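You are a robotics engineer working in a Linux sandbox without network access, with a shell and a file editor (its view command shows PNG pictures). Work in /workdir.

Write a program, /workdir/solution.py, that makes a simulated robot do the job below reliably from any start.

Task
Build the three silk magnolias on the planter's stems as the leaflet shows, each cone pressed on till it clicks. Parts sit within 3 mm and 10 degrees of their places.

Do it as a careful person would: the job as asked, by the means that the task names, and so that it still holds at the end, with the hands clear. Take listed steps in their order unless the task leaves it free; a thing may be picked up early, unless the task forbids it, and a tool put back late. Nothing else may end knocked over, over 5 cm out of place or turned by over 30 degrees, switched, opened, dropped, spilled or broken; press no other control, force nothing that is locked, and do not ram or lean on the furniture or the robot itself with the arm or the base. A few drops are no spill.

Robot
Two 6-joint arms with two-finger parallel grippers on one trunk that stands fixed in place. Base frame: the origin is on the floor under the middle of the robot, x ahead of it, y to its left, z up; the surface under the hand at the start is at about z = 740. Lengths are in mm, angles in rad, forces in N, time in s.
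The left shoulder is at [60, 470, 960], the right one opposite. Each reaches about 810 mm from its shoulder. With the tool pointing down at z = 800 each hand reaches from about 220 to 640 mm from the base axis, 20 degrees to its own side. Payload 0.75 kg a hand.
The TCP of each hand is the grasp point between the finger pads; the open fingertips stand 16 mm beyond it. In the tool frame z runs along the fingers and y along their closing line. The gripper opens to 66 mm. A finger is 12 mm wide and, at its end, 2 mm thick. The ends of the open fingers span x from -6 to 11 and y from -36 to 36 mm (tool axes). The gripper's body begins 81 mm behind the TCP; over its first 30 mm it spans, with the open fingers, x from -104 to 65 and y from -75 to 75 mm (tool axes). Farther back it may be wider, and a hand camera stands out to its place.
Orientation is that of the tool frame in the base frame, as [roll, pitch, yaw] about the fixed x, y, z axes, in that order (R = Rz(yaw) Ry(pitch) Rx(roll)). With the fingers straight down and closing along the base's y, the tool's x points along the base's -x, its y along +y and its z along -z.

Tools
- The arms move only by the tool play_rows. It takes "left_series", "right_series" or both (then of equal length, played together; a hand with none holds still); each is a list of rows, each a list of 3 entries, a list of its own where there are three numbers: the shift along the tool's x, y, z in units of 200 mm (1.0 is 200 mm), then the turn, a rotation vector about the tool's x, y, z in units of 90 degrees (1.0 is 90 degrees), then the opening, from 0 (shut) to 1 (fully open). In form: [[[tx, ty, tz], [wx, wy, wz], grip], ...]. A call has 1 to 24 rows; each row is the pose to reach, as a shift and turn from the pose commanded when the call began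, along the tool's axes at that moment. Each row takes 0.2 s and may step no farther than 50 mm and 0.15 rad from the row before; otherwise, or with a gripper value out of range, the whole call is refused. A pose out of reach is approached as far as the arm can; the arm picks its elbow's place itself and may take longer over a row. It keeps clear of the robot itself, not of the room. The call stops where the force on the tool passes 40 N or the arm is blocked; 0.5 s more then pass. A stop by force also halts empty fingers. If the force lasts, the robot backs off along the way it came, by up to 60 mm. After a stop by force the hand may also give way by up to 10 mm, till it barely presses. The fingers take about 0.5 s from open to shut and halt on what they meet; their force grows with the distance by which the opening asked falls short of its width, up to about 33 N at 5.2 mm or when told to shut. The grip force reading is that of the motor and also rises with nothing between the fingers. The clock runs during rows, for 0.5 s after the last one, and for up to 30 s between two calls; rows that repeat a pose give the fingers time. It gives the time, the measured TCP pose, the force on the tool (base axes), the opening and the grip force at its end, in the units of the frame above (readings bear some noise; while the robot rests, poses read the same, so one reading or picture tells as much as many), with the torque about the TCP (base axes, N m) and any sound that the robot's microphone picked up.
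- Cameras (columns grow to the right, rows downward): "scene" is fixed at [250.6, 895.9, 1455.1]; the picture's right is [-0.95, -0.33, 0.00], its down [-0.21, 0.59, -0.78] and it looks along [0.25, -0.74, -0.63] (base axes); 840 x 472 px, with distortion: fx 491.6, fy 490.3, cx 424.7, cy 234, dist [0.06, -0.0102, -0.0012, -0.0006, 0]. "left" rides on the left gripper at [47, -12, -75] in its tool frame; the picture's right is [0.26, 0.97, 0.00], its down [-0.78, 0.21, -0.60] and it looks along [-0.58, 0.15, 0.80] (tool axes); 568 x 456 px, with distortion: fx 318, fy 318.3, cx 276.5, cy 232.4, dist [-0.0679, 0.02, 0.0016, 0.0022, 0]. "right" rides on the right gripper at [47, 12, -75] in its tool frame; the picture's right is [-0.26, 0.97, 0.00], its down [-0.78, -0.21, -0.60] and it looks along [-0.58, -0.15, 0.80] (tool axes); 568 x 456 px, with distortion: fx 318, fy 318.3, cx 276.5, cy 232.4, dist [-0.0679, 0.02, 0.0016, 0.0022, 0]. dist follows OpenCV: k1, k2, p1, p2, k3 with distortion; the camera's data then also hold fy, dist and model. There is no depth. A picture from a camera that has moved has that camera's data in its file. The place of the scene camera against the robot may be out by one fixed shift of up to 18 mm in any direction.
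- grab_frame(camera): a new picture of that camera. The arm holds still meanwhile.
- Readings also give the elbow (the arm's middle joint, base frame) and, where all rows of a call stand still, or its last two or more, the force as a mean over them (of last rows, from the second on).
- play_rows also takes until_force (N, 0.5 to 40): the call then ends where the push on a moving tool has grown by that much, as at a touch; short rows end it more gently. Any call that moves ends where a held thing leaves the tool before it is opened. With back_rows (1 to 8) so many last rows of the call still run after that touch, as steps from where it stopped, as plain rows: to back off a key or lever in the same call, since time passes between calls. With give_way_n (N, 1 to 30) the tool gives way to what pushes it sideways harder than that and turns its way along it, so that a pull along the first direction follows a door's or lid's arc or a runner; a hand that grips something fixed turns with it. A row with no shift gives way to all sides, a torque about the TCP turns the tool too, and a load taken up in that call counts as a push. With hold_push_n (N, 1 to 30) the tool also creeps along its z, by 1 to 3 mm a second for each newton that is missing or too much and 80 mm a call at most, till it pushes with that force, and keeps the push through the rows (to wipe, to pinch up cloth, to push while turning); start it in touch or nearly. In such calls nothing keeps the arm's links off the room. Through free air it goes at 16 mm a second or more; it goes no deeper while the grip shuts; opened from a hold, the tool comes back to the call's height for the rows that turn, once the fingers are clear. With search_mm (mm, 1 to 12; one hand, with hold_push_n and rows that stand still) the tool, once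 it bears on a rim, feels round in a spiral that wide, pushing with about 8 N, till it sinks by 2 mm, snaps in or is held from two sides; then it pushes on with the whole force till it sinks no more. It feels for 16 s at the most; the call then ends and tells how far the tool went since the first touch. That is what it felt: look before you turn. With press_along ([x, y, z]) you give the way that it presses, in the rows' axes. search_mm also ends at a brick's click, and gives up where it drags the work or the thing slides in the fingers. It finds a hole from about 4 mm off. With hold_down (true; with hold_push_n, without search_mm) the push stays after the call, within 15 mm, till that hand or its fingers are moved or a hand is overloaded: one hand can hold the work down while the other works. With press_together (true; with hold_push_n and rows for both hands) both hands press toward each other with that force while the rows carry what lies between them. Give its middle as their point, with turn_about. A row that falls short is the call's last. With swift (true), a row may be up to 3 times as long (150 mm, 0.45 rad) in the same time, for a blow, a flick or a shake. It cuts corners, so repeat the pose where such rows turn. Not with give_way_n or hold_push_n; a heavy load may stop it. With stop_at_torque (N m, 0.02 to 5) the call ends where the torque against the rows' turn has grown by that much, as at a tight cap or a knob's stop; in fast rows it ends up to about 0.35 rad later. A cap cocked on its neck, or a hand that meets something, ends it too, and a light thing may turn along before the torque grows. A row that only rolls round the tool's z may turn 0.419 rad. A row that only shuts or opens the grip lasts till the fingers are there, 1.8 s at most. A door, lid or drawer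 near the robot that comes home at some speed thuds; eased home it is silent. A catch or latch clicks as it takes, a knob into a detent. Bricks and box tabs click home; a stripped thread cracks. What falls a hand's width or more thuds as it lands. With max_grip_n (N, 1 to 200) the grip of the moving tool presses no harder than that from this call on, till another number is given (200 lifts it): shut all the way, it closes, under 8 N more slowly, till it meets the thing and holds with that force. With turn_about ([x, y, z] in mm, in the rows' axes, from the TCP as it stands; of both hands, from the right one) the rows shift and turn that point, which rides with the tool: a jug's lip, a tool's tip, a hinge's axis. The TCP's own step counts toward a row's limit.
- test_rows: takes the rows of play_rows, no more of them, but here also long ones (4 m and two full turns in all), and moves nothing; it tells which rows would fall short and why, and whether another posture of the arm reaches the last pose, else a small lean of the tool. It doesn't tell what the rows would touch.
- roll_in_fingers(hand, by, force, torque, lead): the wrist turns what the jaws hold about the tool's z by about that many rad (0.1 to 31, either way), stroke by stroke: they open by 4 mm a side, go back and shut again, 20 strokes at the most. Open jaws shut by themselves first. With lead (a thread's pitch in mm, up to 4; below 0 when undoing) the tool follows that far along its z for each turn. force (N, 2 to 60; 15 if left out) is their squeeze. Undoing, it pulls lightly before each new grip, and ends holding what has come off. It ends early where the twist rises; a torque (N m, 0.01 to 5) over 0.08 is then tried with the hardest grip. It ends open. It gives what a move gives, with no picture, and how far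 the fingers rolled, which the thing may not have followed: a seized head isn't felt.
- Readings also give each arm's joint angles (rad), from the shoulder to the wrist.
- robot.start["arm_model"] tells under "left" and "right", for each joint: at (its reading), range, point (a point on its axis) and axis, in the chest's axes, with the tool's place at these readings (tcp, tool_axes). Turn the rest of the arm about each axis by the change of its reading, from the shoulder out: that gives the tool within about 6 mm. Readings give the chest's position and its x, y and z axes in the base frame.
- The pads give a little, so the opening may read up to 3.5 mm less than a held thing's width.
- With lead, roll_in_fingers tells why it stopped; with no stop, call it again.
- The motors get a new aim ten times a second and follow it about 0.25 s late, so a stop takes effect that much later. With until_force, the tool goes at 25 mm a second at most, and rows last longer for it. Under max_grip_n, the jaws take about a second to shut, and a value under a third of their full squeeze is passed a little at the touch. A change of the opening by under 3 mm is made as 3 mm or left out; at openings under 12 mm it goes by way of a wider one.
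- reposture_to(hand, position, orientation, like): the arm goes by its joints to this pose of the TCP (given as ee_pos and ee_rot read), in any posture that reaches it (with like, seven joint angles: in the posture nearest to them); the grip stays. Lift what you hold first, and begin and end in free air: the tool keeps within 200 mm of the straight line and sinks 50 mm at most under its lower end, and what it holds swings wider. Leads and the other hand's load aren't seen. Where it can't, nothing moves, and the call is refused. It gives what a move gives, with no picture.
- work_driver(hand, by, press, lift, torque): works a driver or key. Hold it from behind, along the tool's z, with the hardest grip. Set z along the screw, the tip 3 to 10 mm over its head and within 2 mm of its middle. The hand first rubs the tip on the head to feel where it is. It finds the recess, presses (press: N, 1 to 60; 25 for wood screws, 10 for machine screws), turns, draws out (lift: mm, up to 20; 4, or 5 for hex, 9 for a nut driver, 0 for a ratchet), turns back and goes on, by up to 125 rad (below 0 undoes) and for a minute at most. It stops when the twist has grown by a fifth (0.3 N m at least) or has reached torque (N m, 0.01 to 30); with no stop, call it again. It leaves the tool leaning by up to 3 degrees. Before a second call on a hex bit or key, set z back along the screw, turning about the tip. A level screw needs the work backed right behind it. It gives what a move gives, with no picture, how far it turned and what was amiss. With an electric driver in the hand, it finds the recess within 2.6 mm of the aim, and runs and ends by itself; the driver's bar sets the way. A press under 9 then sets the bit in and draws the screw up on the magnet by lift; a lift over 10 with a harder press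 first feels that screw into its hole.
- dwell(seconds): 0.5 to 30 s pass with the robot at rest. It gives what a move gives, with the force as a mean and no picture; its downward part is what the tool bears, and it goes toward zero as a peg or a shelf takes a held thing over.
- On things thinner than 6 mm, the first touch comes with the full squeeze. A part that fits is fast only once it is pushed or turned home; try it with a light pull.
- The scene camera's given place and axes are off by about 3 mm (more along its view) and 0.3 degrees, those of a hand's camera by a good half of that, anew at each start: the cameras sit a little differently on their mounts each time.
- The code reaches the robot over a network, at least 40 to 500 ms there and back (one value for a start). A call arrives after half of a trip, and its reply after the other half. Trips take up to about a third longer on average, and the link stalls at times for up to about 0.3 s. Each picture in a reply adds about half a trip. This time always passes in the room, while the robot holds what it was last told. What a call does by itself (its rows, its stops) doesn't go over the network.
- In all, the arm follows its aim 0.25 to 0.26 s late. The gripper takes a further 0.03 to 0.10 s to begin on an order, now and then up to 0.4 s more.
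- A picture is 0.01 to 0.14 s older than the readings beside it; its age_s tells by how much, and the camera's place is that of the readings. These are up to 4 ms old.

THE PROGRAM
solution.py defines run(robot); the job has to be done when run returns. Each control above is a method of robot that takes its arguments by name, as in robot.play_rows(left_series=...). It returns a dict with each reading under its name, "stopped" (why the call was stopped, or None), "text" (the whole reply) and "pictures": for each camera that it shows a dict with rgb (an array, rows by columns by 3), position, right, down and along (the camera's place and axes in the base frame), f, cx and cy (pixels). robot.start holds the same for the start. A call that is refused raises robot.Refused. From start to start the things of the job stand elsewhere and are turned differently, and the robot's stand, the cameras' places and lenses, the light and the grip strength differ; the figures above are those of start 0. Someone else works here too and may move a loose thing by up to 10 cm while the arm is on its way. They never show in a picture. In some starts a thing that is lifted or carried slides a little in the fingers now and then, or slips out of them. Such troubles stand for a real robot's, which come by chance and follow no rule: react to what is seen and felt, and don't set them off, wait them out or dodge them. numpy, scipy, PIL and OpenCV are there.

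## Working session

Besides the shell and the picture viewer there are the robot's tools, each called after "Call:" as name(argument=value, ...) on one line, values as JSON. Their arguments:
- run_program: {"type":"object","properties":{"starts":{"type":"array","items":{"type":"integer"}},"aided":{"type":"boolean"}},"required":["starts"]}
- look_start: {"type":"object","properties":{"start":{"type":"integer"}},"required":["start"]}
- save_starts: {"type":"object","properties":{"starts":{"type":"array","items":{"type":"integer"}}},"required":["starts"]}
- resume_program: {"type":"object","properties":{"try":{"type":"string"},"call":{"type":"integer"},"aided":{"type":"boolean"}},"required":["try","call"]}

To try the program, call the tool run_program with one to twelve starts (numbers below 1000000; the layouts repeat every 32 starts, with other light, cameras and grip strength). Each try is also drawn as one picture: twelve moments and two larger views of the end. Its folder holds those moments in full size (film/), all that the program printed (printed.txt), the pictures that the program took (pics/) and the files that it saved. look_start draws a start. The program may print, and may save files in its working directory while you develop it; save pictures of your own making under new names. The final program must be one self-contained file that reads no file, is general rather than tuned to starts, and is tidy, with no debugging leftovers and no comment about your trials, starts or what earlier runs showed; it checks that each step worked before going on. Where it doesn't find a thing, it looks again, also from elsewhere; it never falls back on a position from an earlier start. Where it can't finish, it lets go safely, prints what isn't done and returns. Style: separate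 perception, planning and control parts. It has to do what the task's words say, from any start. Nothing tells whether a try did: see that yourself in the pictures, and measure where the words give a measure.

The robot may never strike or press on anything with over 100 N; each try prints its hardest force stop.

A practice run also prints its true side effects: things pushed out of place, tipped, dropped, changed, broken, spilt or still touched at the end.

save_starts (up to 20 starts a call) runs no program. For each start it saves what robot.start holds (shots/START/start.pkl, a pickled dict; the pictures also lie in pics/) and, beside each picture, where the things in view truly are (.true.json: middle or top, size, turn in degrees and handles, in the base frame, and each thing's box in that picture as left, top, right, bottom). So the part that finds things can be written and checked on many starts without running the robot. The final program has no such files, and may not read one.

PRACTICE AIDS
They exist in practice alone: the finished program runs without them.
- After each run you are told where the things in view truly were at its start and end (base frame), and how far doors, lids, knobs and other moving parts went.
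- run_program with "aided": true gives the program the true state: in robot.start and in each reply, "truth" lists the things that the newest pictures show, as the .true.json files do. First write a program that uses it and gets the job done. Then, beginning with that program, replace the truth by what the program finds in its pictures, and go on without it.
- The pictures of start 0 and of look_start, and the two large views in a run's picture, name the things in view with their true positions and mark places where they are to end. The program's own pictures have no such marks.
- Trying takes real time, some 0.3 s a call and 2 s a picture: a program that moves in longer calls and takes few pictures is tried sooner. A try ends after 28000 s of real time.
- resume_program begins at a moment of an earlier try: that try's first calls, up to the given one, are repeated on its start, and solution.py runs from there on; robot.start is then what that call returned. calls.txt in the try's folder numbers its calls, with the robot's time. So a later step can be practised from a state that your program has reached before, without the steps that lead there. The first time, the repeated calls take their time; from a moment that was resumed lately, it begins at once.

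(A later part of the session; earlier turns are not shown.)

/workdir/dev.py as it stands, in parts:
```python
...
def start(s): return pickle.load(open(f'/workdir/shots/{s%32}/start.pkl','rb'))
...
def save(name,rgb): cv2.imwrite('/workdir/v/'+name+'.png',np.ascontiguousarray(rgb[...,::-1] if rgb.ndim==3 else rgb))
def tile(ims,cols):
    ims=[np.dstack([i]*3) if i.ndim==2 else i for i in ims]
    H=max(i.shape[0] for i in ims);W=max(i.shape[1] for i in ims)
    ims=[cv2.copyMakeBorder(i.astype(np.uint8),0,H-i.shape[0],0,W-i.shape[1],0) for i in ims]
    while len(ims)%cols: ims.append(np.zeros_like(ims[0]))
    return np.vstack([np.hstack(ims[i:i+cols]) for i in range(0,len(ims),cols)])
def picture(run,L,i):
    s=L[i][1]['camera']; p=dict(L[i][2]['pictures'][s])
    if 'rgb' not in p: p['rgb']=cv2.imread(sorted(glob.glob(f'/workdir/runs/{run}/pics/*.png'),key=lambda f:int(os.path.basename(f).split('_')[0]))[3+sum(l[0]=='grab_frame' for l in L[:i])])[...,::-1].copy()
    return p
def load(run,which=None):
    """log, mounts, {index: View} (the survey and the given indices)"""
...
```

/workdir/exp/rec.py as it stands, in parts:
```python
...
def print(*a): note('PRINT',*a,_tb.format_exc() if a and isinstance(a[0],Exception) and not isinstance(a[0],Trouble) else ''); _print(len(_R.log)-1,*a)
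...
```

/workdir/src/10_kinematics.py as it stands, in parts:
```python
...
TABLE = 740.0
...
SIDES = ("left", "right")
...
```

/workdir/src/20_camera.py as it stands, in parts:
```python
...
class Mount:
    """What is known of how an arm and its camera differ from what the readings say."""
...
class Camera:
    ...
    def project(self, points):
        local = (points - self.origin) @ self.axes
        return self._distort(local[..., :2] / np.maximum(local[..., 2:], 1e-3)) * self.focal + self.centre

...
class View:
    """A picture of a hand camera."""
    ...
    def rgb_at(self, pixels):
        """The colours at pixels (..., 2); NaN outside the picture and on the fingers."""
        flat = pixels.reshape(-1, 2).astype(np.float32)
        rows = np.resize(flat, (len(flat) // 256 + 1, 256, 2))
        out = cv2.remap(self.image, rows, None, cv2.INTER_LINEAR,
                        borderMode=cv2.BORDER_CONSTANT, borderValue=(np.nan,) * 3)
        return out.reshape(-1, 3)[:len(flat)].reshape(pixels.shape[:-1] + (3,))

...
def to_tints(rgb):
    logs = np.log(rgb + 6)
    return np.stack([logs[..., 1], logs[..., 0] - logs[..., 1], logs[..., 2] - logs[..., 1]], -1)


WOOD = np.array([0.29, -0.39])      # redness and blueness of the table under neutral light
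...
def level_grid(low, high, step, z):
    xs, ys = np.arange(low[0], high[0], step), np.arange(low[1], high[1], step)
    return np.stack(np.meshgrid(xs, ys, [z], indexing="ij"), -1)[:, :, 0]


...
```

View /workdir/runs/025_start90/film.png

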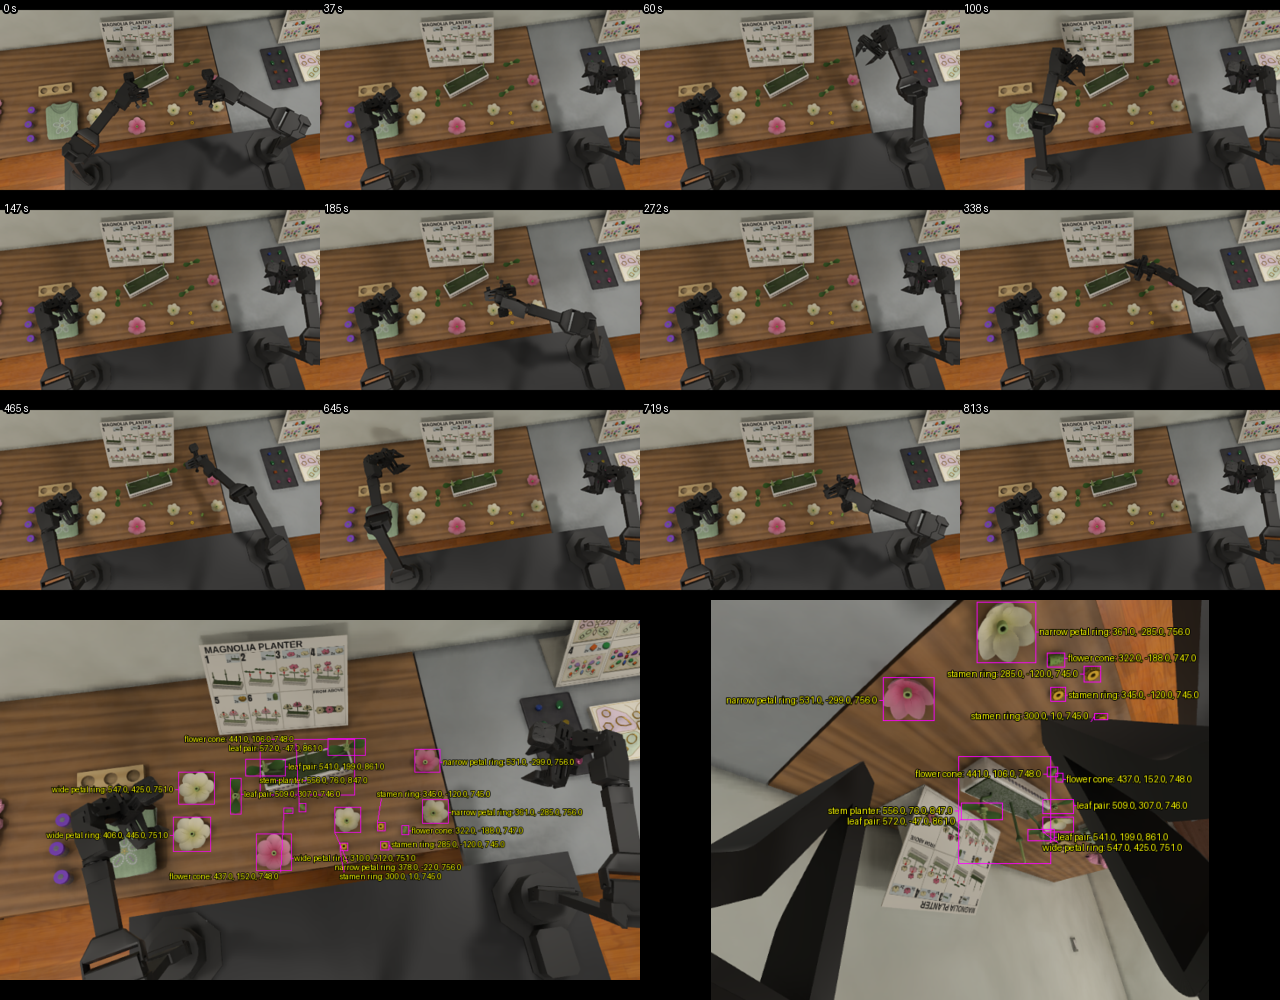

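```bash
cd /workdir; cat src/20_camera.py
```

```text
# =============================================================================
# Perception: cameras and their calibration
# =============================================================================

class Mount:
    """What is known of how an arm and its camera differ from what the readings say."""

    # How large the errors may be: joint offsets, camera shift and turn, shoulder shift and lean.
    LEEWAY = np.array([0.02, 0.008, 0.012, 0.04, 0.04, 0.04, 2, 2, 2.5, 0.003, 0.003, 0.002,
                       4, 3, 3, 0.005, 0.006])

    def __init__(self, side, start):
        self.side = side
        self.nominal = Chain(SHOULDER[side])
        self.pairs = []
        self.cast = np.zeros(3)         # the camera's colour cast, as light, red and blue
        self.errors = np.zeros(len(self.LEEWAY))
        self.compare(start["pictures"][side], *read_pose(start, side))

    def compare(self, picture, position, axes):
        """Fits how the pose that comes with a picture relates to the pose read for the tool:
        by a part that rides with the tool (the seat) and a small one fixed in the room."""
        self.pairs.append((position, axes, np.array(picture["position"]), picture_axes(picture)))
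        positions, tools, places, cameras = map(np.array, zip(*self.pairs))
        first = tools[0].T @ cameras[0]
        terms = np.concatenate([tools, np.broadcast_to(np.eye(3), tools.shape)], 2).reshape(-1, 6)
        solver = np.linalg.solve(terms.T @ terms + np.diag([0, 0, 0, 0.05, 0.05, 0.05]), terms.T)
        shift = solver @ (places - positions).ravel()
        twist = solver @ log_rot(cameras @ np.swapaxes(tools @ first, 1, 2)).ravel()
        self.given_place, self.room_shift = shift[:3], shift[3:]
        self.given_axes, self.room_turn = rot_vec(twist[:3]) @ first, rot_vec(twist[3:])

    def reading_of(self, picture):
        """The joint readings at which a picture was taken."""
        axes = self.room_turn.T @ picture_axes(picture) @ self.given_axes.T
        place = picture["position"] - self.room_shift
        return self.nominal.inverse(place - axes @ self.given_place, axes)

    @property
    def offsets(self):
        return self.errors[:6]

    @property
    def place(self):
        return self.given_place + self.errors[6:9]

    @property
    def axes(self):
        return rot_vec(self.errors[9:12]) @ self.given_axes

    @property
    def chain(self):
        return Chain(SHOULDER[self.side] + self.errors[12:15], rot_vec([*self.errors[15:], 0.0]))

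    def camera_pose(self, readings):
        position, axes = self.chain.forward(readings + self.offsets)
        return position + axes @ self.place, axes @ self.axes


def read_pose(reply, side):
    return (np.array(reply[side + "_ee_pos"], float),
            Rotation.from_euler("xyz", reply[side + "_ee_rot"]).as_matrix())


def picture_axes(picture):
    u, _, v = np.linalg.svd(np.array([picture["right"], picture["down"], picture["along"]]).T)
    return u @ v


class Camera:
    """A lens at a pose."""

    def __init__(self, picture, origin=None, axes=None):
        self.origin = np.array(picture["position"], float) if origin is None else origin
        self.axes = picture_axes(picture) if axes is None else axes
        self.focal = np.array([picture["f"], picture.get("fy", picture["f"])])
        self.centre = np.array([picture["cx"], picture["cy"]])
        self.distortion = np.array(picture.get("dist", np.zeros(5)), float)

    def _distort(self, xy):
        k1, k2, p1, p2, k3 = self.distortion
        x, y = xy[..., 0], xy[..., 1]
        r2 = np.minimum(x * x + y * y, 3.0)
        gain = 1 + r2 * (k1 + r2 * (k2 + r2 * k3))
        return np.stack([x * gain + 2 * p1 * x * y + p2 * (r2 + 2 * x * x),
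                         y * gain + p1 * (r2 + 2 * y * y) + 2 * p2 * x * y], -1)

    def project(self, points):
        local = (points - self.origin) @ self.axes
        return self._distort(local[..., :2] / np.maximum(local[..., 2:], 1e-3)) * self.focal + self.centre

    def ray(self, pixels):
        seen = (np.asarray(pixels, float) - self.centre) / self.focal
        xy = seen.copy()
        for _ in range(8):
            xy += seen - self._distort(xy)
        return unit(np.concatenate([xy, np.ones_like(xy[..., :1])], -1) @ self.axes.T)

    def at_height(self, pixels, z):
        ray = self.ray(pixels)
        return self.origin + ray * ((z - self.origin[2]) / ray[..., 2])[..., None]


def good_sight(origin, points):
    """Whether points are near enough, and seen steeply enough, to make out parts there."""
    line = origin - points
    distance = np.linalg.norm(line, axis=-1)
    return (distance < 540) & (line[..., 2] > 0.65 * distance)


class View:
    """A picture of a hand camera."""

    # The corners of one finger in tool axes, with y counted from its inner face.
    FINGER = np.array([[7, 0, 16.5], [-6.5, 0, 16.5], [7, 3, 16.5], [-22.5, 7, -59], [16, 4, -30],
                       [26, 8, -45], [-17.5, 53, -60], [18, 34, -36], [22, 48, -60]])

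    def __init__(self, picture, mount, opening):
        self.picture, self.mount = picture, mount
        self.image = cv2.GaussianBlur(np.asarray(picture["rgb"], np.float32), (0, 0), 0.6)
        self.locate()
        fingers = np.zeros(self.image.shape[:2], np.uint8)
        own = Camera(picture, mount.place, mount.axes)
        for sign in (1, -1):
            corners = own.project((self.FINGER + [0, opening / 2, 0]) * [1, sign, 1])
            cv2.fillConvexPoly(fingers, cv2.convexHull(corners.astype(np.int32)), 1)
        near = cv2.dilate(fingers, np.ones((13, 13), np.uint8)) > 0
        dark = near & (self.image.max(2) < 70) & (np.ptp(self.image, axis=2) < 14) & (opening > 30)
        covered = cv2.erode(fingers, np.ones((9, 9), np.uint8)) | dark
        self.image[cv2.dilate(covered, np.ones((3, 3), np.uint8)) > 0] = np.nan

    def locate(self):
        """Works out the camera's pose under the present calibration."""
        self.reading = self.mount.reading_of(self.picture)
        self.hand = self.mount.chain.forward(self.reading + self.mount.offsets)
        self.camera = Camera(self.picture, *self.mount.camera_pose(self.reading))

    def rgb_at(self, pixels):
        """The colours at pixels (..., 2); NaN outside the picture and on the fingers."""
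        flat = pixels.reshape(-1, 2).astype(np.float32)
        rows = np.resize(flat, (len(flat) // 256 + 1, 256, 2))
        out = cv2.remap(self.image, rows, None, cv2.INTER_LINEAR,
                        borderMode=cv2.BORDER_CONSTANT, borderValue=(np.nan,) * 3)
        return out.reshape(-1, 3)[:len(flat)].reshape(pixels.shape[:-1] + (3,))

    def tints(self, points):
        """Light, redness and blueness (three arrays) where points (..., 3) show."""
        return np.moveaxis(to_tints(self.rgb_at(self.camera.project(points))) - self.mount.cast, -1, 0)

    def scale(self, point):
        """Pixels per mm at a point."""
        return self.camera.focal[0] / np.linalg.norm(point - self.camera.origin)


def to_tints(rgb):
    logs = np.log(rgb + 6)
    return np.stack([logs[..., 1], logs[..., 0] - logs[..., 1], logs[..., 2] - logs[..., 1]], -1)


WOOD = np.array([0.29, -0.39])      # redness and blueness of the table under neutral light


def balance_colours(mount, views):
    """Takes the camera's colour cast from the table, the commonest colour in its pictures."""
    tints = np.concatenate([to_tints(view.image[::3, ::3]).reshape(-1, 3) for view in views])
    tints = tints[tints[:, 0] > 3.9, 1:]
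    centre = WOOD
    for reach in (0.2, 0.14, 0.1, 0.07, 0.07):
        centre = np.median(tints[np.linalg.norm(tints - centre, axis=1) < reach], axis=0)
    mount.cast[1:] = centre - WOOD


def is_wood(tints):
    return (abs(tints[1] - WOOD[0]) < 0.11) & (abs(tints[2] - WOOD[1] + 0.02) < 0.17)


def is_green(tints):
    return (tints[1] < 0.04) & (tints[1] + tints[2] < -0.42)


def is_leaf(tints):
    return is_green(tints) & (tints[1] < -0.25)


def is_cream(tints):
    return (abs(tints[1] - 0.055) < 0.115) & (tints[2] > -0.5) & (tints[2] < -0.085) & (tints[0] > 4.1)


def is_pink(tints):
    return (tints[1] > 0.2) & (tints[2] > -0.14)


def is_yellow(tints):
    return (tints[1] > 0.08) & (tints[1] < 0.42) & (tints[2] < -0.68)


def darkness(rgb):
    return -rgb.mean(-1)


def greenness(rgb):
    return to_tints(rgb) @ [0, -40, -12]


def blueness(rgb):
    return to_tints(rgb) @ [0, -20, 20]


def circle(count):
    return heading(np.arange(count) * 2 * np.pi / count)


def level_grid(low, high, step, z):
    xs, ys = np.arange(low[0], high[0], step), np.arange(low[1], high[1], step)
    return np.stack(np.meshgrid(xs, ys, [z], indexing="ij"), -1)[:, :, 0]


def lathe(profile, count=20):
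    """The points of a body of revolution about z, from (radius, height) pairs."""
    return np.concatenate([circle(count) * radius + UP * z for radius, z in profile])


@dataclass
class Outline:
    """A convex body to be matched with edges in pictures."""
    cloud: np.ndarray
    contrast: object = None         # colours -> a value that is higher inside; None for any edge
    shown: object = None            # (view, points) -> which of the points can be seen


def trace_outline(view, outline, reach, spacing):
    """Seeks edges across a body's outline.

    Returns how to blend the cloud's points into the places that were tried, the outline's
    normals there, the edges' offsets in pixels and their strengths (0 if none, NaN if hidden)."""
    pixels = view.camera.project(outline.cloud)
    hull = cv2.convexHull(pixels.astype(np.float32), returnPoints=False)[:, 0]
    after = np.roll(hull, -1)
    sides = pixels[after] - pixels[hull]
    lengths = np.linalg.norm(sides, axis=1) + 1e-9
    ends = np.cumsum(lengths)
    count = int(np.clip(ends[-1] / spacing, 24, 160))
    along = (np.arange(count) + 0.5) * ends[-1] / count
    side = np.searchsorted(ends, along)
    share = 1 - (ends[side] - along) / lengths[side]
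    blend = np.zeros((count, len(pixels)))
    blend[np.arange(count), hull[side]] += 1 - share
    blend[np.arange(count), after[side]] += share
    points = blend @ outline.cloud
    normals = (sides / lengths[:, None])[side] @ [[0, -1], [1, 0]]
    steps = np.arange(-reach - 1, reach + 1.01, 0.5)
    rgb = view.rgb_at(view.camera.project(points)[:, None] + normals[:, None] * steps[:, None])
    if outline.contrast is None:
        drop = np.linalg.norm(rgb[:, :-2] - rgb[:, 2:], axis=2)
    else:
        drop = outline.contrast(rgb[:, :-2]) - outline.contrast(rgb[:, 2:])
    hidden = np.isnan(drop).any(1)
    if outline.shown is not None:
        hidden |= ~outline.shown(view, points)
    drop, steps = np.nan_to_num(drop), steps[1:-1]
    best = np.argmax(drop[:, 1:-1] * np.exp(-0.3 * (steps[1:-1] / reach) ** 2), axis=1) + 1
    low, top, high = (drop[np.arange(count), best + k] for k in (-1, 0, 1))
    offsets = steps[best] + 0.25 * np.clip((low - high) / np.minimum(low + high - 2 * top, -1e-6), -1, 1)
    strengths = np.where((top >= low) & (top >= high), np.maximum(top, 0), 0)
    return blend, normals, offsets, np.where(hidden, np.nan, strengths)


@dataclass
class Fit:
    values: np.ndarray
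    found: float            # how many of the places tried have an edge on the outline
    tried: int

    @property
    def share(self):
        return self.found / max(self.tried, 1)


def fit_outlines(views, model, guess, leeway, reaches=(3, 2, 2), spacing=3.0, edge=6.0):
    """Adjusts the values of model(values) -> [Outline] till the outlines lie on edges."""
    values, leeway = np.array(guess, float), np.array(leeway, float)
    for reach in reaches:
        outlines = model(values)
        nudged = [model(values + step) for step in np.diag(leeway * 1e-3)]
        slopes, offsets, strengths = [], [], []
        for view in views:
            for k, outline in enumerate(outlines):
                blend, normals, offset, strength = trace_outline(view, outline, reach, spacing)
                clouds = np.array([outline.cloud] + [other[k].cloud for other in nudged])
                moved = (view.camera.project(blend @ clouds) * normals).sum(2)
                slopes.append((moved[1:] - moved[0]).T * 1e3)
                offsets.append(offset)
                strengths.append(strength)
        slopes, offsets, strengths = map(np.concatenate, (slopes, offsets, strengths))
        trust = np.nan_to_num(strengths ** 2 / (strengths ** 2 + edge ** 2))
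        step = np.zeros(len(values))
        for tolerance in (reach / 2, reach / 4, 0.5, 0.5):
            weights = trust / (1 + ((offsets - slopes @ step) / tolerance) ** 2) ** 1.5
            normal = (slopes.T * weights) @ slopes + np.eye(len(values))
            step = np.linalg.solve(normal, (slopes.T * weights) @ offsets + (guess - values) / leeway)
        values = values + step * leeway
    on_edge = (abs(offsets - slopes @ step) < 1) & (strengths > edge)
    return Fit(values, on_edge.sum(), np.isfinite(strengths).sum())
```

```bash
cd /workdir; export OMP_NUM_THREADS=1 OPENBLAS_NUM_THREADS=1; cat > t90.py <<'E'
from dev import *
L,M,V=load('025_start90',[124,126,128,130])
ks=sorted(V)
print(ks)
for s in SIDES: print(s,{k:v for k,v in vars(M[s]).items() if k in('cast','tint','balance','gain','gains','wood')})
ims=[np.asarray(V[k].picture['rgb']) for k in ks[:9]+ks[10:11]+ks[-2:]]
save('a',tile([cv2.resize(i,None,fx=.7,fy=.7) for i in ims],4))
E
python3 t90.py
```

```text
[6, 8, 10, 12, 14, 16, 18, 20, 22, 25, 27, 29, 31, 33, 35, 37, 39, 41, 124, 126, 128, 130]
left {'cast': array([ 0.  , -0.05, -0.06])}
right {'cast': array([0.  , 0.01, 0.01])}
```

View /workdir/v/a.png

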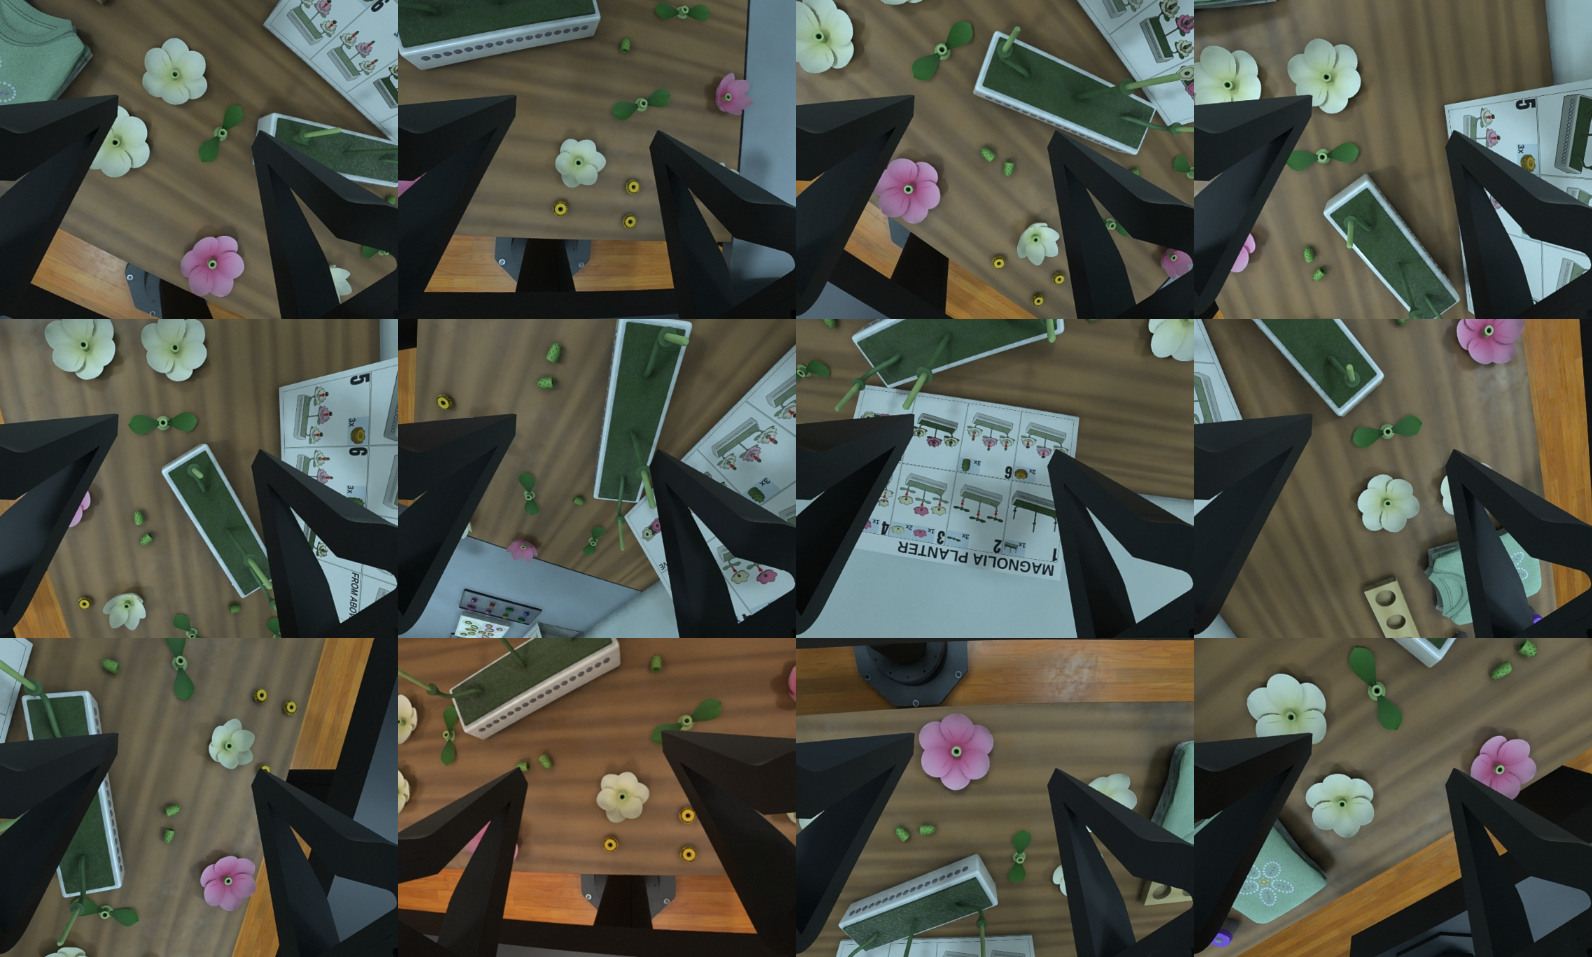

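```bash
cd /workdir; export OMP_NUM_THREADS=1 OPENBLAS_NUM_THREADS=1; cat src/00_head.py | sed -n 1,80p; cat > t_cast.py <<'E'
from dev import *
import sys
def new(mount,views):
    grid=level_grid((300,-250),(650,400),5.0,TABLE).reshape(-1,3)
    tints=np.concatenate([to_tints(v.rgb_at(v.camera.project(grid))) for v in views])
    tints=tints[tints[:,0]>3.6,1:]
    centre=np.median(tints,0); c0=centre.copy()
    for reach in (0.14,0.1,0.07,0.07):
        near=np.linalg.norm(tints-centre,axis=1)<reach
        centre=np.median(tints[near],axis=0)
    return centre-WOOD,c0-WOOD,near.mean()
for r in sorted(glob.glob('runs/02[2-5]*')):
    r=os.path.basename(r)
    L,M,V=load(r,[])
    out=r
    for s in SIDES:
        vs=[v for v in V.values() if v.mount.side==s][:9]
        n,c0,sh=new(M[s],vs)
        g=level_grid((300,-250),(650,400),5.0,TABLE).reshape(-1,3)
        li=np.nanmedian(np.concatenate([to_tints(v.rgb_at(v.camera.project(g)))[:,0] for v in vs]))
        out+=f'  {s} old {M[s].cast[1:]} new {n} first {c0} {sh:.2f} L{li:.2f}'
    print(out,flush=True)
E
python3 t_cast.py
```

```text
"""Builds the three silk magnolias on the planter's stems.

Lengths are in mm and angles in rad, in the robot's base frame.
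"""
from collections import Counter
from contextlib import suppress
from dataclasses import dataclass, field, replace
from functools import cache, cached_property
from itertools import permutations, product

import cv2
import numpy as np
from scipy import ndimage
from scipy.cluster.hierarchy import fclusterdata
from scipy.interpolate import CubicSpline
from scipy.optimize import minimize
from scipy.spatial.transform import Rotation
022_start32  left old [ 0.05 -0.08] new [ 0.04 -0.07] first [ 0.04 -0.07] 0.63 L4.55  right old [ 0.05 -0.06] new [ 0.05 -0.05] first [ 0.04 -0.03] 0.61 L4.53
022_start39  left old [-0.03  0.01] new [-0.03  0.02] first [-0.04  0.03] 0.61 L4.33  right old [-0.07  0.06] new [-0.07  0.07] first [-0.08  0.07] 0.59 L4.48
022_start42  left old [0.02 0.01] new [0.01 0.03] first [0.   0.04] 0.59 L4.40  right old [-0.03  0.06] new [-0.04  0.08] first [-0.05  0.07] 0.53 L4.46
022_start43  left old [ 0.07 -0.05] new [ 0.06 -0.03] first [ 0.05 -0.02] 0.59 L4.43  right old [0.   0.01] new [-0.    0.02] first [-0.01  0.02] 0.57 L4.36
022_start45  left old [ 0.03 -0.  ] new [0.02 0.03] first [0.01 0.03] 0.59 L4.56  right old [-0.    0.04] new [-0.02  0.06] first [-0.02  0.07] 0.57 L4.54
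022_start46  left old [ 0.06 -0.03] new [ 0.06 -0.01] first [ 0.05 -0.01] 0.62 L4.52  right old [ 0.01 -0.02] new [ 0.01 -0.01] first [-0. -0.] 0.57 L4.40
022_start58  left old [0.06 0.02] new [0.05 0.03] first [0.04 0.03] 0.63 L4.45  right old [0.01 0.02] new [0.01 0.04] first [0.   0.05] 0.63 L4.44
022_start60  left old [-0.03  0.  ] new [-0.03  0.01] first [-0.04  0.01] 0.60 L4.33  right old [ 0.03 -0.04] new [ 0.02 -0.02] first [ 0.01 -0.02] 0.62 L4.45
023_start64  left old [-0.04  0.04] new [-0.04  0.06] first [-0.05  0.06] 0.63 L4.48  right old [-0.04  0.05] new [-0.05  0.05] first [-0.05  0.07] 0.62 L4.40
023_start65  left old [-0.01  0.  ] new [-0.01  0.03] first [-0.02  0.04] 0.58 L4.56  right old [-0.    0.03] new [-0.    0.03] first [-0.01  0.03] 0.60 L4.50
023_start66  left old [ 0.04 -0.02] new [0.03 0.01] first [0.03 0.02] 0.60 L4.59  right old [ 0.04 -0.02] new [ 0.04 -0.01] first [ 0.03 -0.01] 0.58 L4.42
023_start67  left old [-0.01  0.02] new [-0.02  0.07] first [-0.03  0.09] 0.53 L4.60  right old [-0.02  0.05] new [-0.03  0.07] first [-0.04  0.07] 0.55 L4.49
023_start68  left old [-0.01  0.01] new [-0.02  0.03] first [-0.02  0.02] 0.58 L4.53  right old [ 0.03 -0.01] new [ 0.03 -0.  ] first [0.02 0.  ] 0.62 L4.42
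023_start69  left old [ 0.06 -0.03] new [0.05 0.01] first [0.04 0.01] 0.57 L4.53  right old [-0.    0.02] new [-0.    0.02] first [-0.01  0.04] 0.57 L4.45
023_start70  left old [0.01 0.03] new [0.   0.05] first [-0.01  0.05] 0.60 L4.62  right old [-0.    0.07] new [-0.    0.08] first [-0.01  0.09] 0.63 L4.64
023_start71  left old [0.02 0.04] new [0.01 0.06] first [-0.    0.06] 0.63 L4.67  right old [-0.01  0.05] new [-0.01  0.06] first [-0.01  0.06] 0.59 L4.40
024_start64  left old [-0.04  0.04] new [-0.04  0.06] first [-0.05  0.06] 0.63 L4.48  right old [-0.04  0.05] new [-0.04  0.05] first [-0.05  0.07] 0.62 L4.39
024_start68  left old [-0.01  0.01] new [-0.02  0.03] first [-0.02  0.02] 0.57 L4.52  right old [ 0.03 -0.01] new [ 0.03 -0.  ] first [0.02 0.  ] 0.63 L4.42
024_start70  left old [0.01 0.03] new [0.   0.05] first [-0.01  0.05] 0.60 L4.64  right old [-0.    0.07] new [-0.    0.08] first [-0.01  0.09] 0.63 L4.63
024_start72  left old [ 0.   -0.01] new [-0.  0.] first [-0.01  0.  ] 0.59 L4.57  right old [-0.02  0.  ] new [-0.03  0.01] first [-0.04  0.02] 0.62 L4.43
024_start73  left old [ 0.03 -0.04] new [0.02 0.  ] first [0.01 0.01] 0.52 L4.51  right old [ 0.04 -0.06] new [ 0.04 -0.06] first [ 0.03 -0.06] 0.54 L4.42
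024_start74  left old [ 0.01 -0.  ] new [0.01 0.02] first [-0.01  0.03] 0.56 L4.37  right old [0.   0.01] new [-0.01  0.03] first [-0.02  0.02] 0.54 L4.43
024_start75  left old [-0.02  0.03] new [-0.03  0.05] first [-0.04  0.06] 0.58 L4.47  right old [-0.05  0.06] new [-0.05  0.06] first [-0.06  0.06] 0.59 L4.35
024_start76  left old [-0.03  0.06] new [-0.04  0.08] first [-0.05  0.1 ] 0.59 L4.89  right old [-0.07  0.08] new [-0.08  0.1 ] first [-0.09  0.09] 0.54 L4.64
024_start77  left old [ 0.04 -0.01] new [0.03 0.04] first [0.02 0.03] 0.57 L4.39  right old [ 0.07 -0.  ] new [0.06 0.02] first [0.05 0.03] 0.58 L4.40
024_start78  left old [0.03 0.03] new [0.03 0.04] first [0.02 0.05] 0.65 L4.56  right old [ 0.08 -0.03] new [ 0.08 -0.02] first [ 0.07 -0.01] 0.58 L4.45
024_start79  left old [-0.    0.08] new [-0.    0.09] first [-0.01  0.09] 0.58 L4.57  right old [-0.01  0.02] new [-0.02  0.04] first [-0.02  0.05] 0.64 L4.44
024_start80  left old [0.01 0.03] new [-0.    0.06] first [-0.01  0.05] 0.55 L4.47  right old [ 0.06 -0.02] new [ 0.06 -0.  ] first [0.05 0.01] 0.61 L4.45
025_start81  left old [-0.04  0.05] new [-0.05  0.07] first [-0.06  0.07] 0.56 L4.58  right old [ 0.03 -0.01] new [0.02 0.01] first [0.01 0.01] 0.59 L4.48
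025_start82  left old [-0.05  0.06] new [-0.06  0.08] first [-0.07  0.09] 0.62 L4.69  right old [-0.06  0.08] new [-0.06  0.09] first [-0.07  0.1 ] 0.63 L4.58
025_start83  left old [ 0.05 -0.01] new [0.04 0.01] first [0.03 0.01] 0.61 L4.67  right old [ 0.01 -0.  ] new [0. 0.] first [-0.01  0.02] 0.58 L4.57
025_start84  left old [ 0.06 -0.03] new [ 0.06 -0.02] first [ 0.05 -0.01] 0.62 L4.38  right old [0.02 0.02] new [0.02 0.02] first [0.01 0.03] 0.61 L4.49
025_start85  left old [-0.05  0.02] new [-0.06  0.04] first [-0.07  0.04] 0.59 L4.69  right old [-0. -0.] new [-0.01  0.02] first [-0.02  0.02] 0.61 L4.56
025_start86  left old [ 0.01 -0.01] new [-0.    0.02] first [-0.01  0.03] 0.59 L4.48  right old [-0.04  0.05] new [-0.05  0.07] first [-0.06  0.06] 0.55 L4.43
025_start87  left old [-0.02  0.07] new [-0.03  0.09] first [-0.04  0.1 ] 0.57 L4.48  right old [-0.02  0.07] new [-0.03  0.08] first [-0.04  0.08] 0.58 L4.47
025_start88  left old [-0.03  0.02] new [-0.04  0.04] first [-0.05  0.05] 0.59 L4.67  right old [-0.03  0.07] new [-0.04  0.09] first [-0.06  0.09] 0.53 L4.68
025_start89  left old [-0.04  0.01] new [-0.05  0.02] first [-0.05  0.03] 0.61 L4.55  right old [ 0. -0.] new [-0.    0.01] first [-0.02  0.02] 0.61 L4.43
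025_start90  left old [-0.05 -0.06] new [-0.23  0.17] first [-0.23  0.17] 0.65 L4.57  right old [0.01 0.01] new [0.   0.02] first [-0.01  0.03] 0.64 L4.46
025_start91  left old [-0.03 -0.  ] new [-0.03  0.01] first [-0.04  0.01] 0.65 L4.39  right old [ 0.01 -0.03] new [ 0.01 -0.03] first [-0.   -0.01] 0.67 L4.55
025_start92  left old [-0.02  0.03] new [-0.02  0.05] first [-0.03  0.05] 0.63 L4.49  right old [-0.    0.01] new [-0.01  0.03] first [-0.02  0.03] 0.61 L4.55
```

Call:
save_starts(starts=[5000,5001,5002,5003,5004,5005,5006,5007,5008,5009,5010,5011,5012,5013,5014,5015,5016,5017,5018,5019])

```text
shots/5000: start.pkl, pics/000_scene.true.json, pics/000_right.true.json, pics/000_left.true.json
shots/5001: start.pkl, pics/000_scene.true.json, pics/000_right.true.json, pics/000_left.true.json
shots/5002: start.pkl, pics/000_scene.true.json, pics/000_right.true.json, pics/000_left.true.json
shots/5003: start.pkl, pics/000_scene.true.json, pics/000_right.true.json, pics/000_left.true.json
shots/5004: start.pkl, pics/000_scene.true.json, pics/000_right.true.json, pics/000_left.true.json
shots/5005: start.pkl, pics/000_scene.true.json, pics/000_right.true.json, pics/000_left.true.json
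shots/5006: start.pkl, pics/000_scene.true.json, pics/000_right.true.json, pics/000_left.true.json
shots/5007: start.pkl, pics/000_scene.true.json, pics/000_right.true.json, pics/000_left.true.json
shots/5008: start.pkl, pics/000_scene.true.json, pics/000_right.true.json, pics/000_left.true.json
shots/5009: start.pkl, pics/000_scene.true.json, pics/000_right.true.json, pics/000_left.true.json
shots/5010: start.pkl, pics/000_scene.true.json, pics/000_right.true.json, pics/000_left.true.json
shots/5011: start.pkl, pics/000_scene.true.json, pics/000_right.true.json, pics/000_left.true.json
shots/5012: start.pkl, pics/000_scene.true.json, pics/000_right.true.json, pics/000_left.true.json
shots/5013: start.pkl, pics/000_scene.true.json, pics/000_right.true.json, pics/000_left.true.json
shots/5014: start.pkl, pics/000_scene.true.json, pics/000_right.true.json, pics/000_left.true.json
shots/5015: start.pkl, pics/000_scene.true.json, pics/000_right.true.json, pics/000_left.true.json
shots/5016: start.pkl, pics/000_scene.true.json, pics/000_right.true.json, pics/000_left.true.json
shots/5017: start.pkl, pics/000_scene.true.json, pics/000_right.true.json, pics/000_left.true.json
shots/5018: start.pkl, pics/000_scene.true.json, pics/000_right.true.json, pics/000_left.true.json
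shots/5019: start.pkl, pics/000_scene.true.json, pics/000_right.true.json, pics/000_left.true.json
```

Call:
save_starts(starts=[5020,5021,5022,5023,5024,5025,5026,5027,5028,5029,5030,5031,5032,5033,5034,5035,5036,5037,5038,5039])

```text
shots/5020: start.pkl, pics/000_scene.true.json, pics/000_right.true.json, pics/000_left.true.json
shots/5021: start.pkl, pics/000_scene.true.json, pics/000_right.true.json, pics/000_left.true.json
shots/5022: start.pkl, pics/000_scene.true.json, pics/000_right.true.json, pics/000_left.true.json
shots/5023: start.pkl, pics/000_scene.true.json, pics/000_right.true.json, pics/000_left.true.json
shots/5024: start.pkl, pics/000_scene.true.json, pics/000_right.true.json, pics/000_left.true.json
shots/5025: start.pkl, pics/000_scene.true.json, pics/000_right.true.json, pics/000_left.true.json
shots/5026: start.pkl, pics/000_scene.true.json, pics/000_right.true.json, pics/000_left.true.json
shots/5027: start.pkl, pics/000_scene.true.json, pics/000_right.true.json, pics/000_left.true.json
shots/5028: start.pkl, pics/000_scene.true.json, pics/000_right.true.json, pics/000_left.true.json
shots/5029: start.pkl, pics/000_scene.true.json, pics/000_right.true.json, pics/000_left.true.json
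shots/5030: start.pkl, pics/000_scene.true.json, pics/000_right.true.json, pics/000_left.true.json
shots/5031: start.pkl, pics/000_scene.true.json, pics/000_right.true.json, pics/000_left.true.json
shots/5032: start.pkl, pics/000_scene.true.json, pics/000_right.true.json, pics/000_left.true.json
shots/5033: start.pkl, pics/000_scene.true.json, pics/000_right.true.json, pics/000_left.true.json
shots/5034: start.pkl, pics/000_scene.true.json, pics/000_right.true.json, pics/000_left.true.json
shots/5035: start.pkl, pics/000_scene.true.json, pics/000_right.true.json, pics/000_left.true.json
shots/5036: start.pkl, pics/000_scene.true.json, pics/000_right.true.json, pics/000_left.true.json
shots/5037: start.pkl, pics/000_scene.true.json, pics/000_right.true.json, pics/000_left.true.json
shots/5038: start.pkl, pics/000_scene.true.json, pics/000_right.true.json, pics/000_left.true.json
shots/5039: start.pkl, pics/000_scene.true.json, pics/000_right.true.json, pics/000_left.true.json
```

Call:
save_starts(starts=[5040,5041,5042,5043,5044,5045,5046,5047,5048,5049,5050,5051,5052,5053,5054,5055,5056,5057,5058,5059])

```text
shots/5040: start.pkl, pics/000_scene.true.json, pics/000_right.true.json, pics/000_left.true.json
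shots/5041: start.pkl, pics/000_scene.true.json, pics/000_right.true.json, pics/000_left.true.json
shots/5042: start.pkl, pics/000_scene.true.json, pics/000_right.true.json, pics/000_left.true.json
shots/5043: start.pkl, pics/000_scene.true.json, pics/000_right.true.json, pics/000_left.true.json
shots/5044: start.pkl, pics/000_scene.true.json, pics/000_right.true.json, pics/000_left.true.json
shots/5045: start.pkl, pics/000_scene.true.json, pics/000_right.true.json, pics/000_left.true.json
shots/5046: start.pkl, pics/000_scene.true.json, pics/000_right.true.json, pics/000_left.true.json
shots/5047: start.pkl, pics/000_scene.true.json, pics/000_right.true.json, pics/000_left.true.json
shots/5048: start.pkl, pics/000_scene.true.json, pics/000_right.true.json, pics/000_left.true.json
shots/5049: start.pkl, pics/000_scene.true.json, pics/000_right.true.json, pics/000_left.true.json
shots/5050: start.pkl, pics/000_scene.true.json, pics/000_right.true.json, pics/000_left.true.json
shots/5051: start.pkl, pics/000_scene.true.json, pics/000_right.true.json, pics/000_left.true.json
shots/5052: start.pkl, pics/000_scene.true.json, pics/000_right.true.json, pics/000_left.true.json
shots/5053: start.pkl, pics/000_scene.true.json, pics/000_right.true.json, pics/000_left.true.json
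shots/5054: start.pkl, pics/000_scene.true.json, pics/000_right.true.json, pics/000_left.true.json
shots/5055: start.pkl, pics/000_scene.true.json, pics/000_right.true.json, pics/000_left.true.json
shots/5056: start.pkl, pics/000_scene.true.json, pics/000_right.true.json, pics/000_left.true.json
shots/5057: start.pkl, pics/000_scene.true.json, pics/000_right.true.json, pics/000_left.true.json
shots/5058: start.pkl, pics/000_scene.true.json, pics/000_right.true.json, pics/000_left.true.json
shots/5059: start.pkl, pics/000_scene.true.json, pics/000_right.true.json, pics/000_left.true.json
```

Call:
save_starts(starts=[5060,5061,5062,5063,5064,5065,5066,5067,5068,5069,5070,5071,5072,5073,5074,5075,5076,5077,5078,5079])

```text
shots/5060: start.pkl, pics/000_scene.true.json, pics/000_right.true.json, pics/000_left.true.json
shots/5061: start.pkl, pics/000_scene.true.json, pics/000_right.true.json, pics/000_left.true.json
shots/5062: start.pkl, pics/000_scene.true.json, pics/000_right.true.json, pics/000_left.true.json
shots/5063: start.pkl, pics/000_scene.true.json, pics/000_right.true.json, pics/000_left.true.json
shots/5064: start.pkl, pics/000_scene.true.json, pics/000_right.true.json, pics/000_left.true.json
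shots/5065: start.pkl, pics/000_scene.true.json, pics/000_right.true.json, pics/000_left.true.json
shots/5066: start.pkl, pics/000_scene.true.json, pics/000_right.true.json, pics/000_left.true.json
shots/5067: start.pkl, pics/000_scene.true.json, pics/000_right.true.json, pics/000_left.true.json
shots/5068: start.pkl, pics/000_scene.true.json, pics/000_right.true.json, pics/000_left.true.json
shots/5069: start.pkl, pics/000_scene.true.json, pics/000_right.true.json, pics/000_left.true.json
shots/5070: start.pkl, pics/000_scene.true.json, pics/000_right.true.json, pics/000_left.true.json
shots/5071: start.pkl, pics/000_scene.true.json, pics/000_right.true.json, pics/000_left.true.json
shots/5072: start.pkl, pics/000_scene.true.json, pics/000_right.true.json, pics/000_left.true.json
shots/5073: start.pkl, pics/000_scene.true.json, pics/000_right.true.json, pics/000_left.true.json
shots/5074: start.pkl, pics/000_scene.true.json, pics/000_right.true.json, pics/000_left.true.json
shots/5075: start.pkl, pics/000_scene.true.json, pics/000_right.true.json, pics/000_left.true.json
shots/5076: start.pkl, pics/000_scene.true.json, pics/000_right.true.json, pics/000_left.true.json
shots/5077: start.pkl, pics/000_scene.true.json, pics/000_right.true.json, pics/000_left.true.json
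shots/5078: start.pkl, pics/000_scene.true.json, pics/000_right.true.json, pics/000_left.true.json
shots/5079: start.pkl, pics/000_scene.true.json, pics/000_right.true.json, pics/000_left.true.json
```

Call:
save_starts(starts=[5080,5081,5082,5083,5084,5085,5086,5087,5088,5089,5090,5091,5092,5093,5094,5095,5096,5097,5098,5099])

```text
shots/5080: start.pkl, pics/000_scene.true.json, pics/000_right.true.json, pics/000_left.true.json
shots/5081: start.pkl, pics/000_scene.true.json, pics/000_right.true.json, pics/000_left.true.json
shots/5082: start.pkl, pics/000_scene.true.json, pics/000_right.true.json, pics/000_left.true.json
shots/5083: start.pkl, pics/000_scene.true.json, pics/000_right.true.json, pics/000_left.true.json
shots/5084: start.pkl, pics/000_scene.true.json, pics/000_right.true.json, pics/000_left.true.json
shots/5085: start.pkl, pics/000_scene.true.json, pics/000_right.true.json, pics/000_left.true.json
shots/5086: start.pkl, pics/000_scene.true.json, pics/000_right.true.json, pics/000_left.true.json
shots/5087: start.pkl, pics/000_scene.true.json, pics/000_right.true.json, pics/000_left.true.json
shots/5088: start.pkl, pics/000_scene.true.json, pics/000_right.true.json, pics/000_left.true.json
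shots/5089: start.pkl, pics/000_scene.true.json, pics/000_right.true.json, pics/000_left.true.json
shots/5090: start.pkl, pics/000_scene.true.json, pics/000_right.true.json, pics/000_left.true.json
shots/5091: start.pkl, pics/000_scene.true.json, pics/000_right.true.json, pics/000_left.true.json
shots/5092: start.pkl, pics/000_scene.true.json, pics/000_right.true.json, pics/000_left.true.json
shots/5093: start.pkl, pics/000_scene.true.json, pics/000_right.true.json, pics/000_left.true.json
shots/5094: start.pkl, pics/000_scene.true.json, pics/000_right.true.json, pics/000_left.true.json
shots/5095: start.pkl, pics/000_scene.true.json, pics/000_right.true.json, pics/000_left.true.json
shots/5096: start.pkl, pics/000_scene.true.json, pics/000_right.true.json, pics/000_left.true.json
shots/5097: start.pkl, pics/000_scene.true.json, pics/000_right.true.json, pics/000_left.true.json
shots/5098: start.pkl, pics/000_scene.true.json, pics/000_right.true.json, pics/000_left.true.json
shots/5099: start.pkl, pics/000_scene.true.json, pics/000_right.true.json, pics/000_left.true.json
```

```bash
cd /workdir; export OMP_NUM_THREADS=1 OPENBLAS_NUM_THREADS=1; cat > t_cams.py <<'E'
from dev import *
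rows=[];ims={}
for d in sorted(glob.glob('shots/*')):
    s=int(os.path.basename(d)); S=pickle.load(open(d+'/start.pkl','rb'))
    for side in SIDES:
        m=Mount(side,S); v=View(S['pictures'][side],m,66.)
        grid=level_grid((280,-300),(650,450),3.0,TABLE).reshape(-1,3)
        px=v.camera.project(grid)
        t=to_tints(v.rgb_at(px)); ok=t[:,0]>3.3; t=t[ok]
        c=np.median(t,0)
        for reach in (0.14,0.1,0.07,0.07):
            near=np.linalg.norm(t[:,1:]-c[1:],axis=1)<reach
            c=np.median(t[near],axis=0)
        g=np.asarray(S['pictures'][side]['rgb'],np.float32)[...,1]
        hp=g-cv2.GaussianBlur(g,(0,0),1.5)
        p=px[ok][near].astype(int)
        noise=1.48*np.median(abs(hp[p[:,1],p[:,0]]))
        g1=cv2.GaussianBlur(g,(0,0),0.7); gm=np.hypot(*np.gradient(g1)); g2=np.hypot(*np.gradient(cv2.GaussianBlur(g,(0,0),2.5)))
        e=(g2>np.percentile(g2,98))&(gm>=ndimage.maximum_filter(gm,3)*0.9)
        sharp=np.median(gm[e]/g2[e])
        sat=(np.asarray(S['pictures'][side]['rgb']).max(2)>=253).mean()
        rows.append((s,side=='right',c[0],*(c[1:]-WOOD),noise,sharp,sat*100,near.mean())); ims[s,side=='right']=np.asarray(S['pictures'][side]['rgb'])
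R=np.array(rows,float)
for k,n in enumerate('light red blue noise sharp sat share'.split(),2):
    o=np.argsort(R[:,k]); print(n,np.percentile(R[:,k],[5,50,95]),'low',[(int(R[i,0]),int(R[i,1]),round(R[i,k],2)) for i in o[:4]],'high',[(int(R[i,0]),int(R[i,1]),round(R[i,k],2)) for i in o[-4:]])
pick=[]
for k,ends in ((2,(0,1,-1,-2)),(3,(0,-1)),(4,(0,-1)),(5,(-1,-2)),(6,(0,1))):
    o=np.argsort(R[:,k]); pick+=[o[e] for e in ends]
print([(int(R[i,0]),int(R[i,1])) for i in pick])
save('a',tile([cv2.resize(ims[int(R[i,0]),bool(R[i,1])],None,fx=.7,fy=.7) for i in pick],4))
E
python3 t_cams.py 2>&1 | sed 's/np.float64//g'
```

```text
light [4.3  4.46 4.65] low [(22, 1, (4.09)), (12, 1, (4.11)), (20, 1, (4.14)), (5068, 1, (4.18))] high [(5091, 1, (4.68)), (5056, 0, (4.68)), (24, 0, (4.69)), (5074, 0, (4.72))]
red [-0.05  0.02  0.07] low [(11, 0, (-0.15)), (12, 0, (-0.09)), (5053, 1, (-0.08)), (17, 0, (-0.07))] high [(21, 1, (0.09)), (5060, 0, (0.1)), (22, 1, (0.11)), (5016, 0, (0.12))]
blue [-0.08 -0.01  0.06] low [(14, 0, (-0.12)), (5016, 0, (-0.11)), (5020, 0, (-0.1)), (22, 1, (-0.1))] high [(5036, 0, (0.09)), (5035, 1, (0.1)), (17, 0, (0.11)), (5062, 0, (0.13))]
noise [0.81 1.16 2.08] low [(5079, 1, (0.71)), (5001, 1, (0.74)), (5093, 1, (0.74)), (5048, 1, (0.75))] high [(5099, 0, (2.31)), (13, 1, (2.31)), (5055, 1, (2.35)), (3, 0, (2.48))]
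sharp [2.09 2.48 2.83] low [(28, 1, (1.97)), (5069, 1, (2.02)), (5064, 1, (2.02)), (5022, 0, (2.02))] high [(5049, 0, (2.89)), (5087, 1, (2.9)), (5014, 0, (2.92)), (5091, 0, (2.95))]
sat [0.   0.   0.03] low [(5059, 1, (0.0)), (5049, 1, (0.0)), (5050, 0, (0.0)), (5050, 1, (0.0))] high [(5060, 0, (0.28)), (24, 1, (0.29)), (5074, 0, (0.69)), (24, 0, (1.41))]
share [0.52 0.64 0.8 ] low [(5097, 0, (0.46)), (5041, 0, (0.46)), (5030, 0, (0.46)), (5094, 0, (0.48))] high [(5036, 1, (0.84)), (5079, 1, (0.84)), (5035, 1, (0.85)), (5066, 1, (0.9))]
[(22, 1), (12, 1), (5074, 0), (24, 0), (11, 0), (5016, 0), (14, 0), (5062, 0), (3, 0), (5055, 1), (28, 1), (5069, 1)]
```

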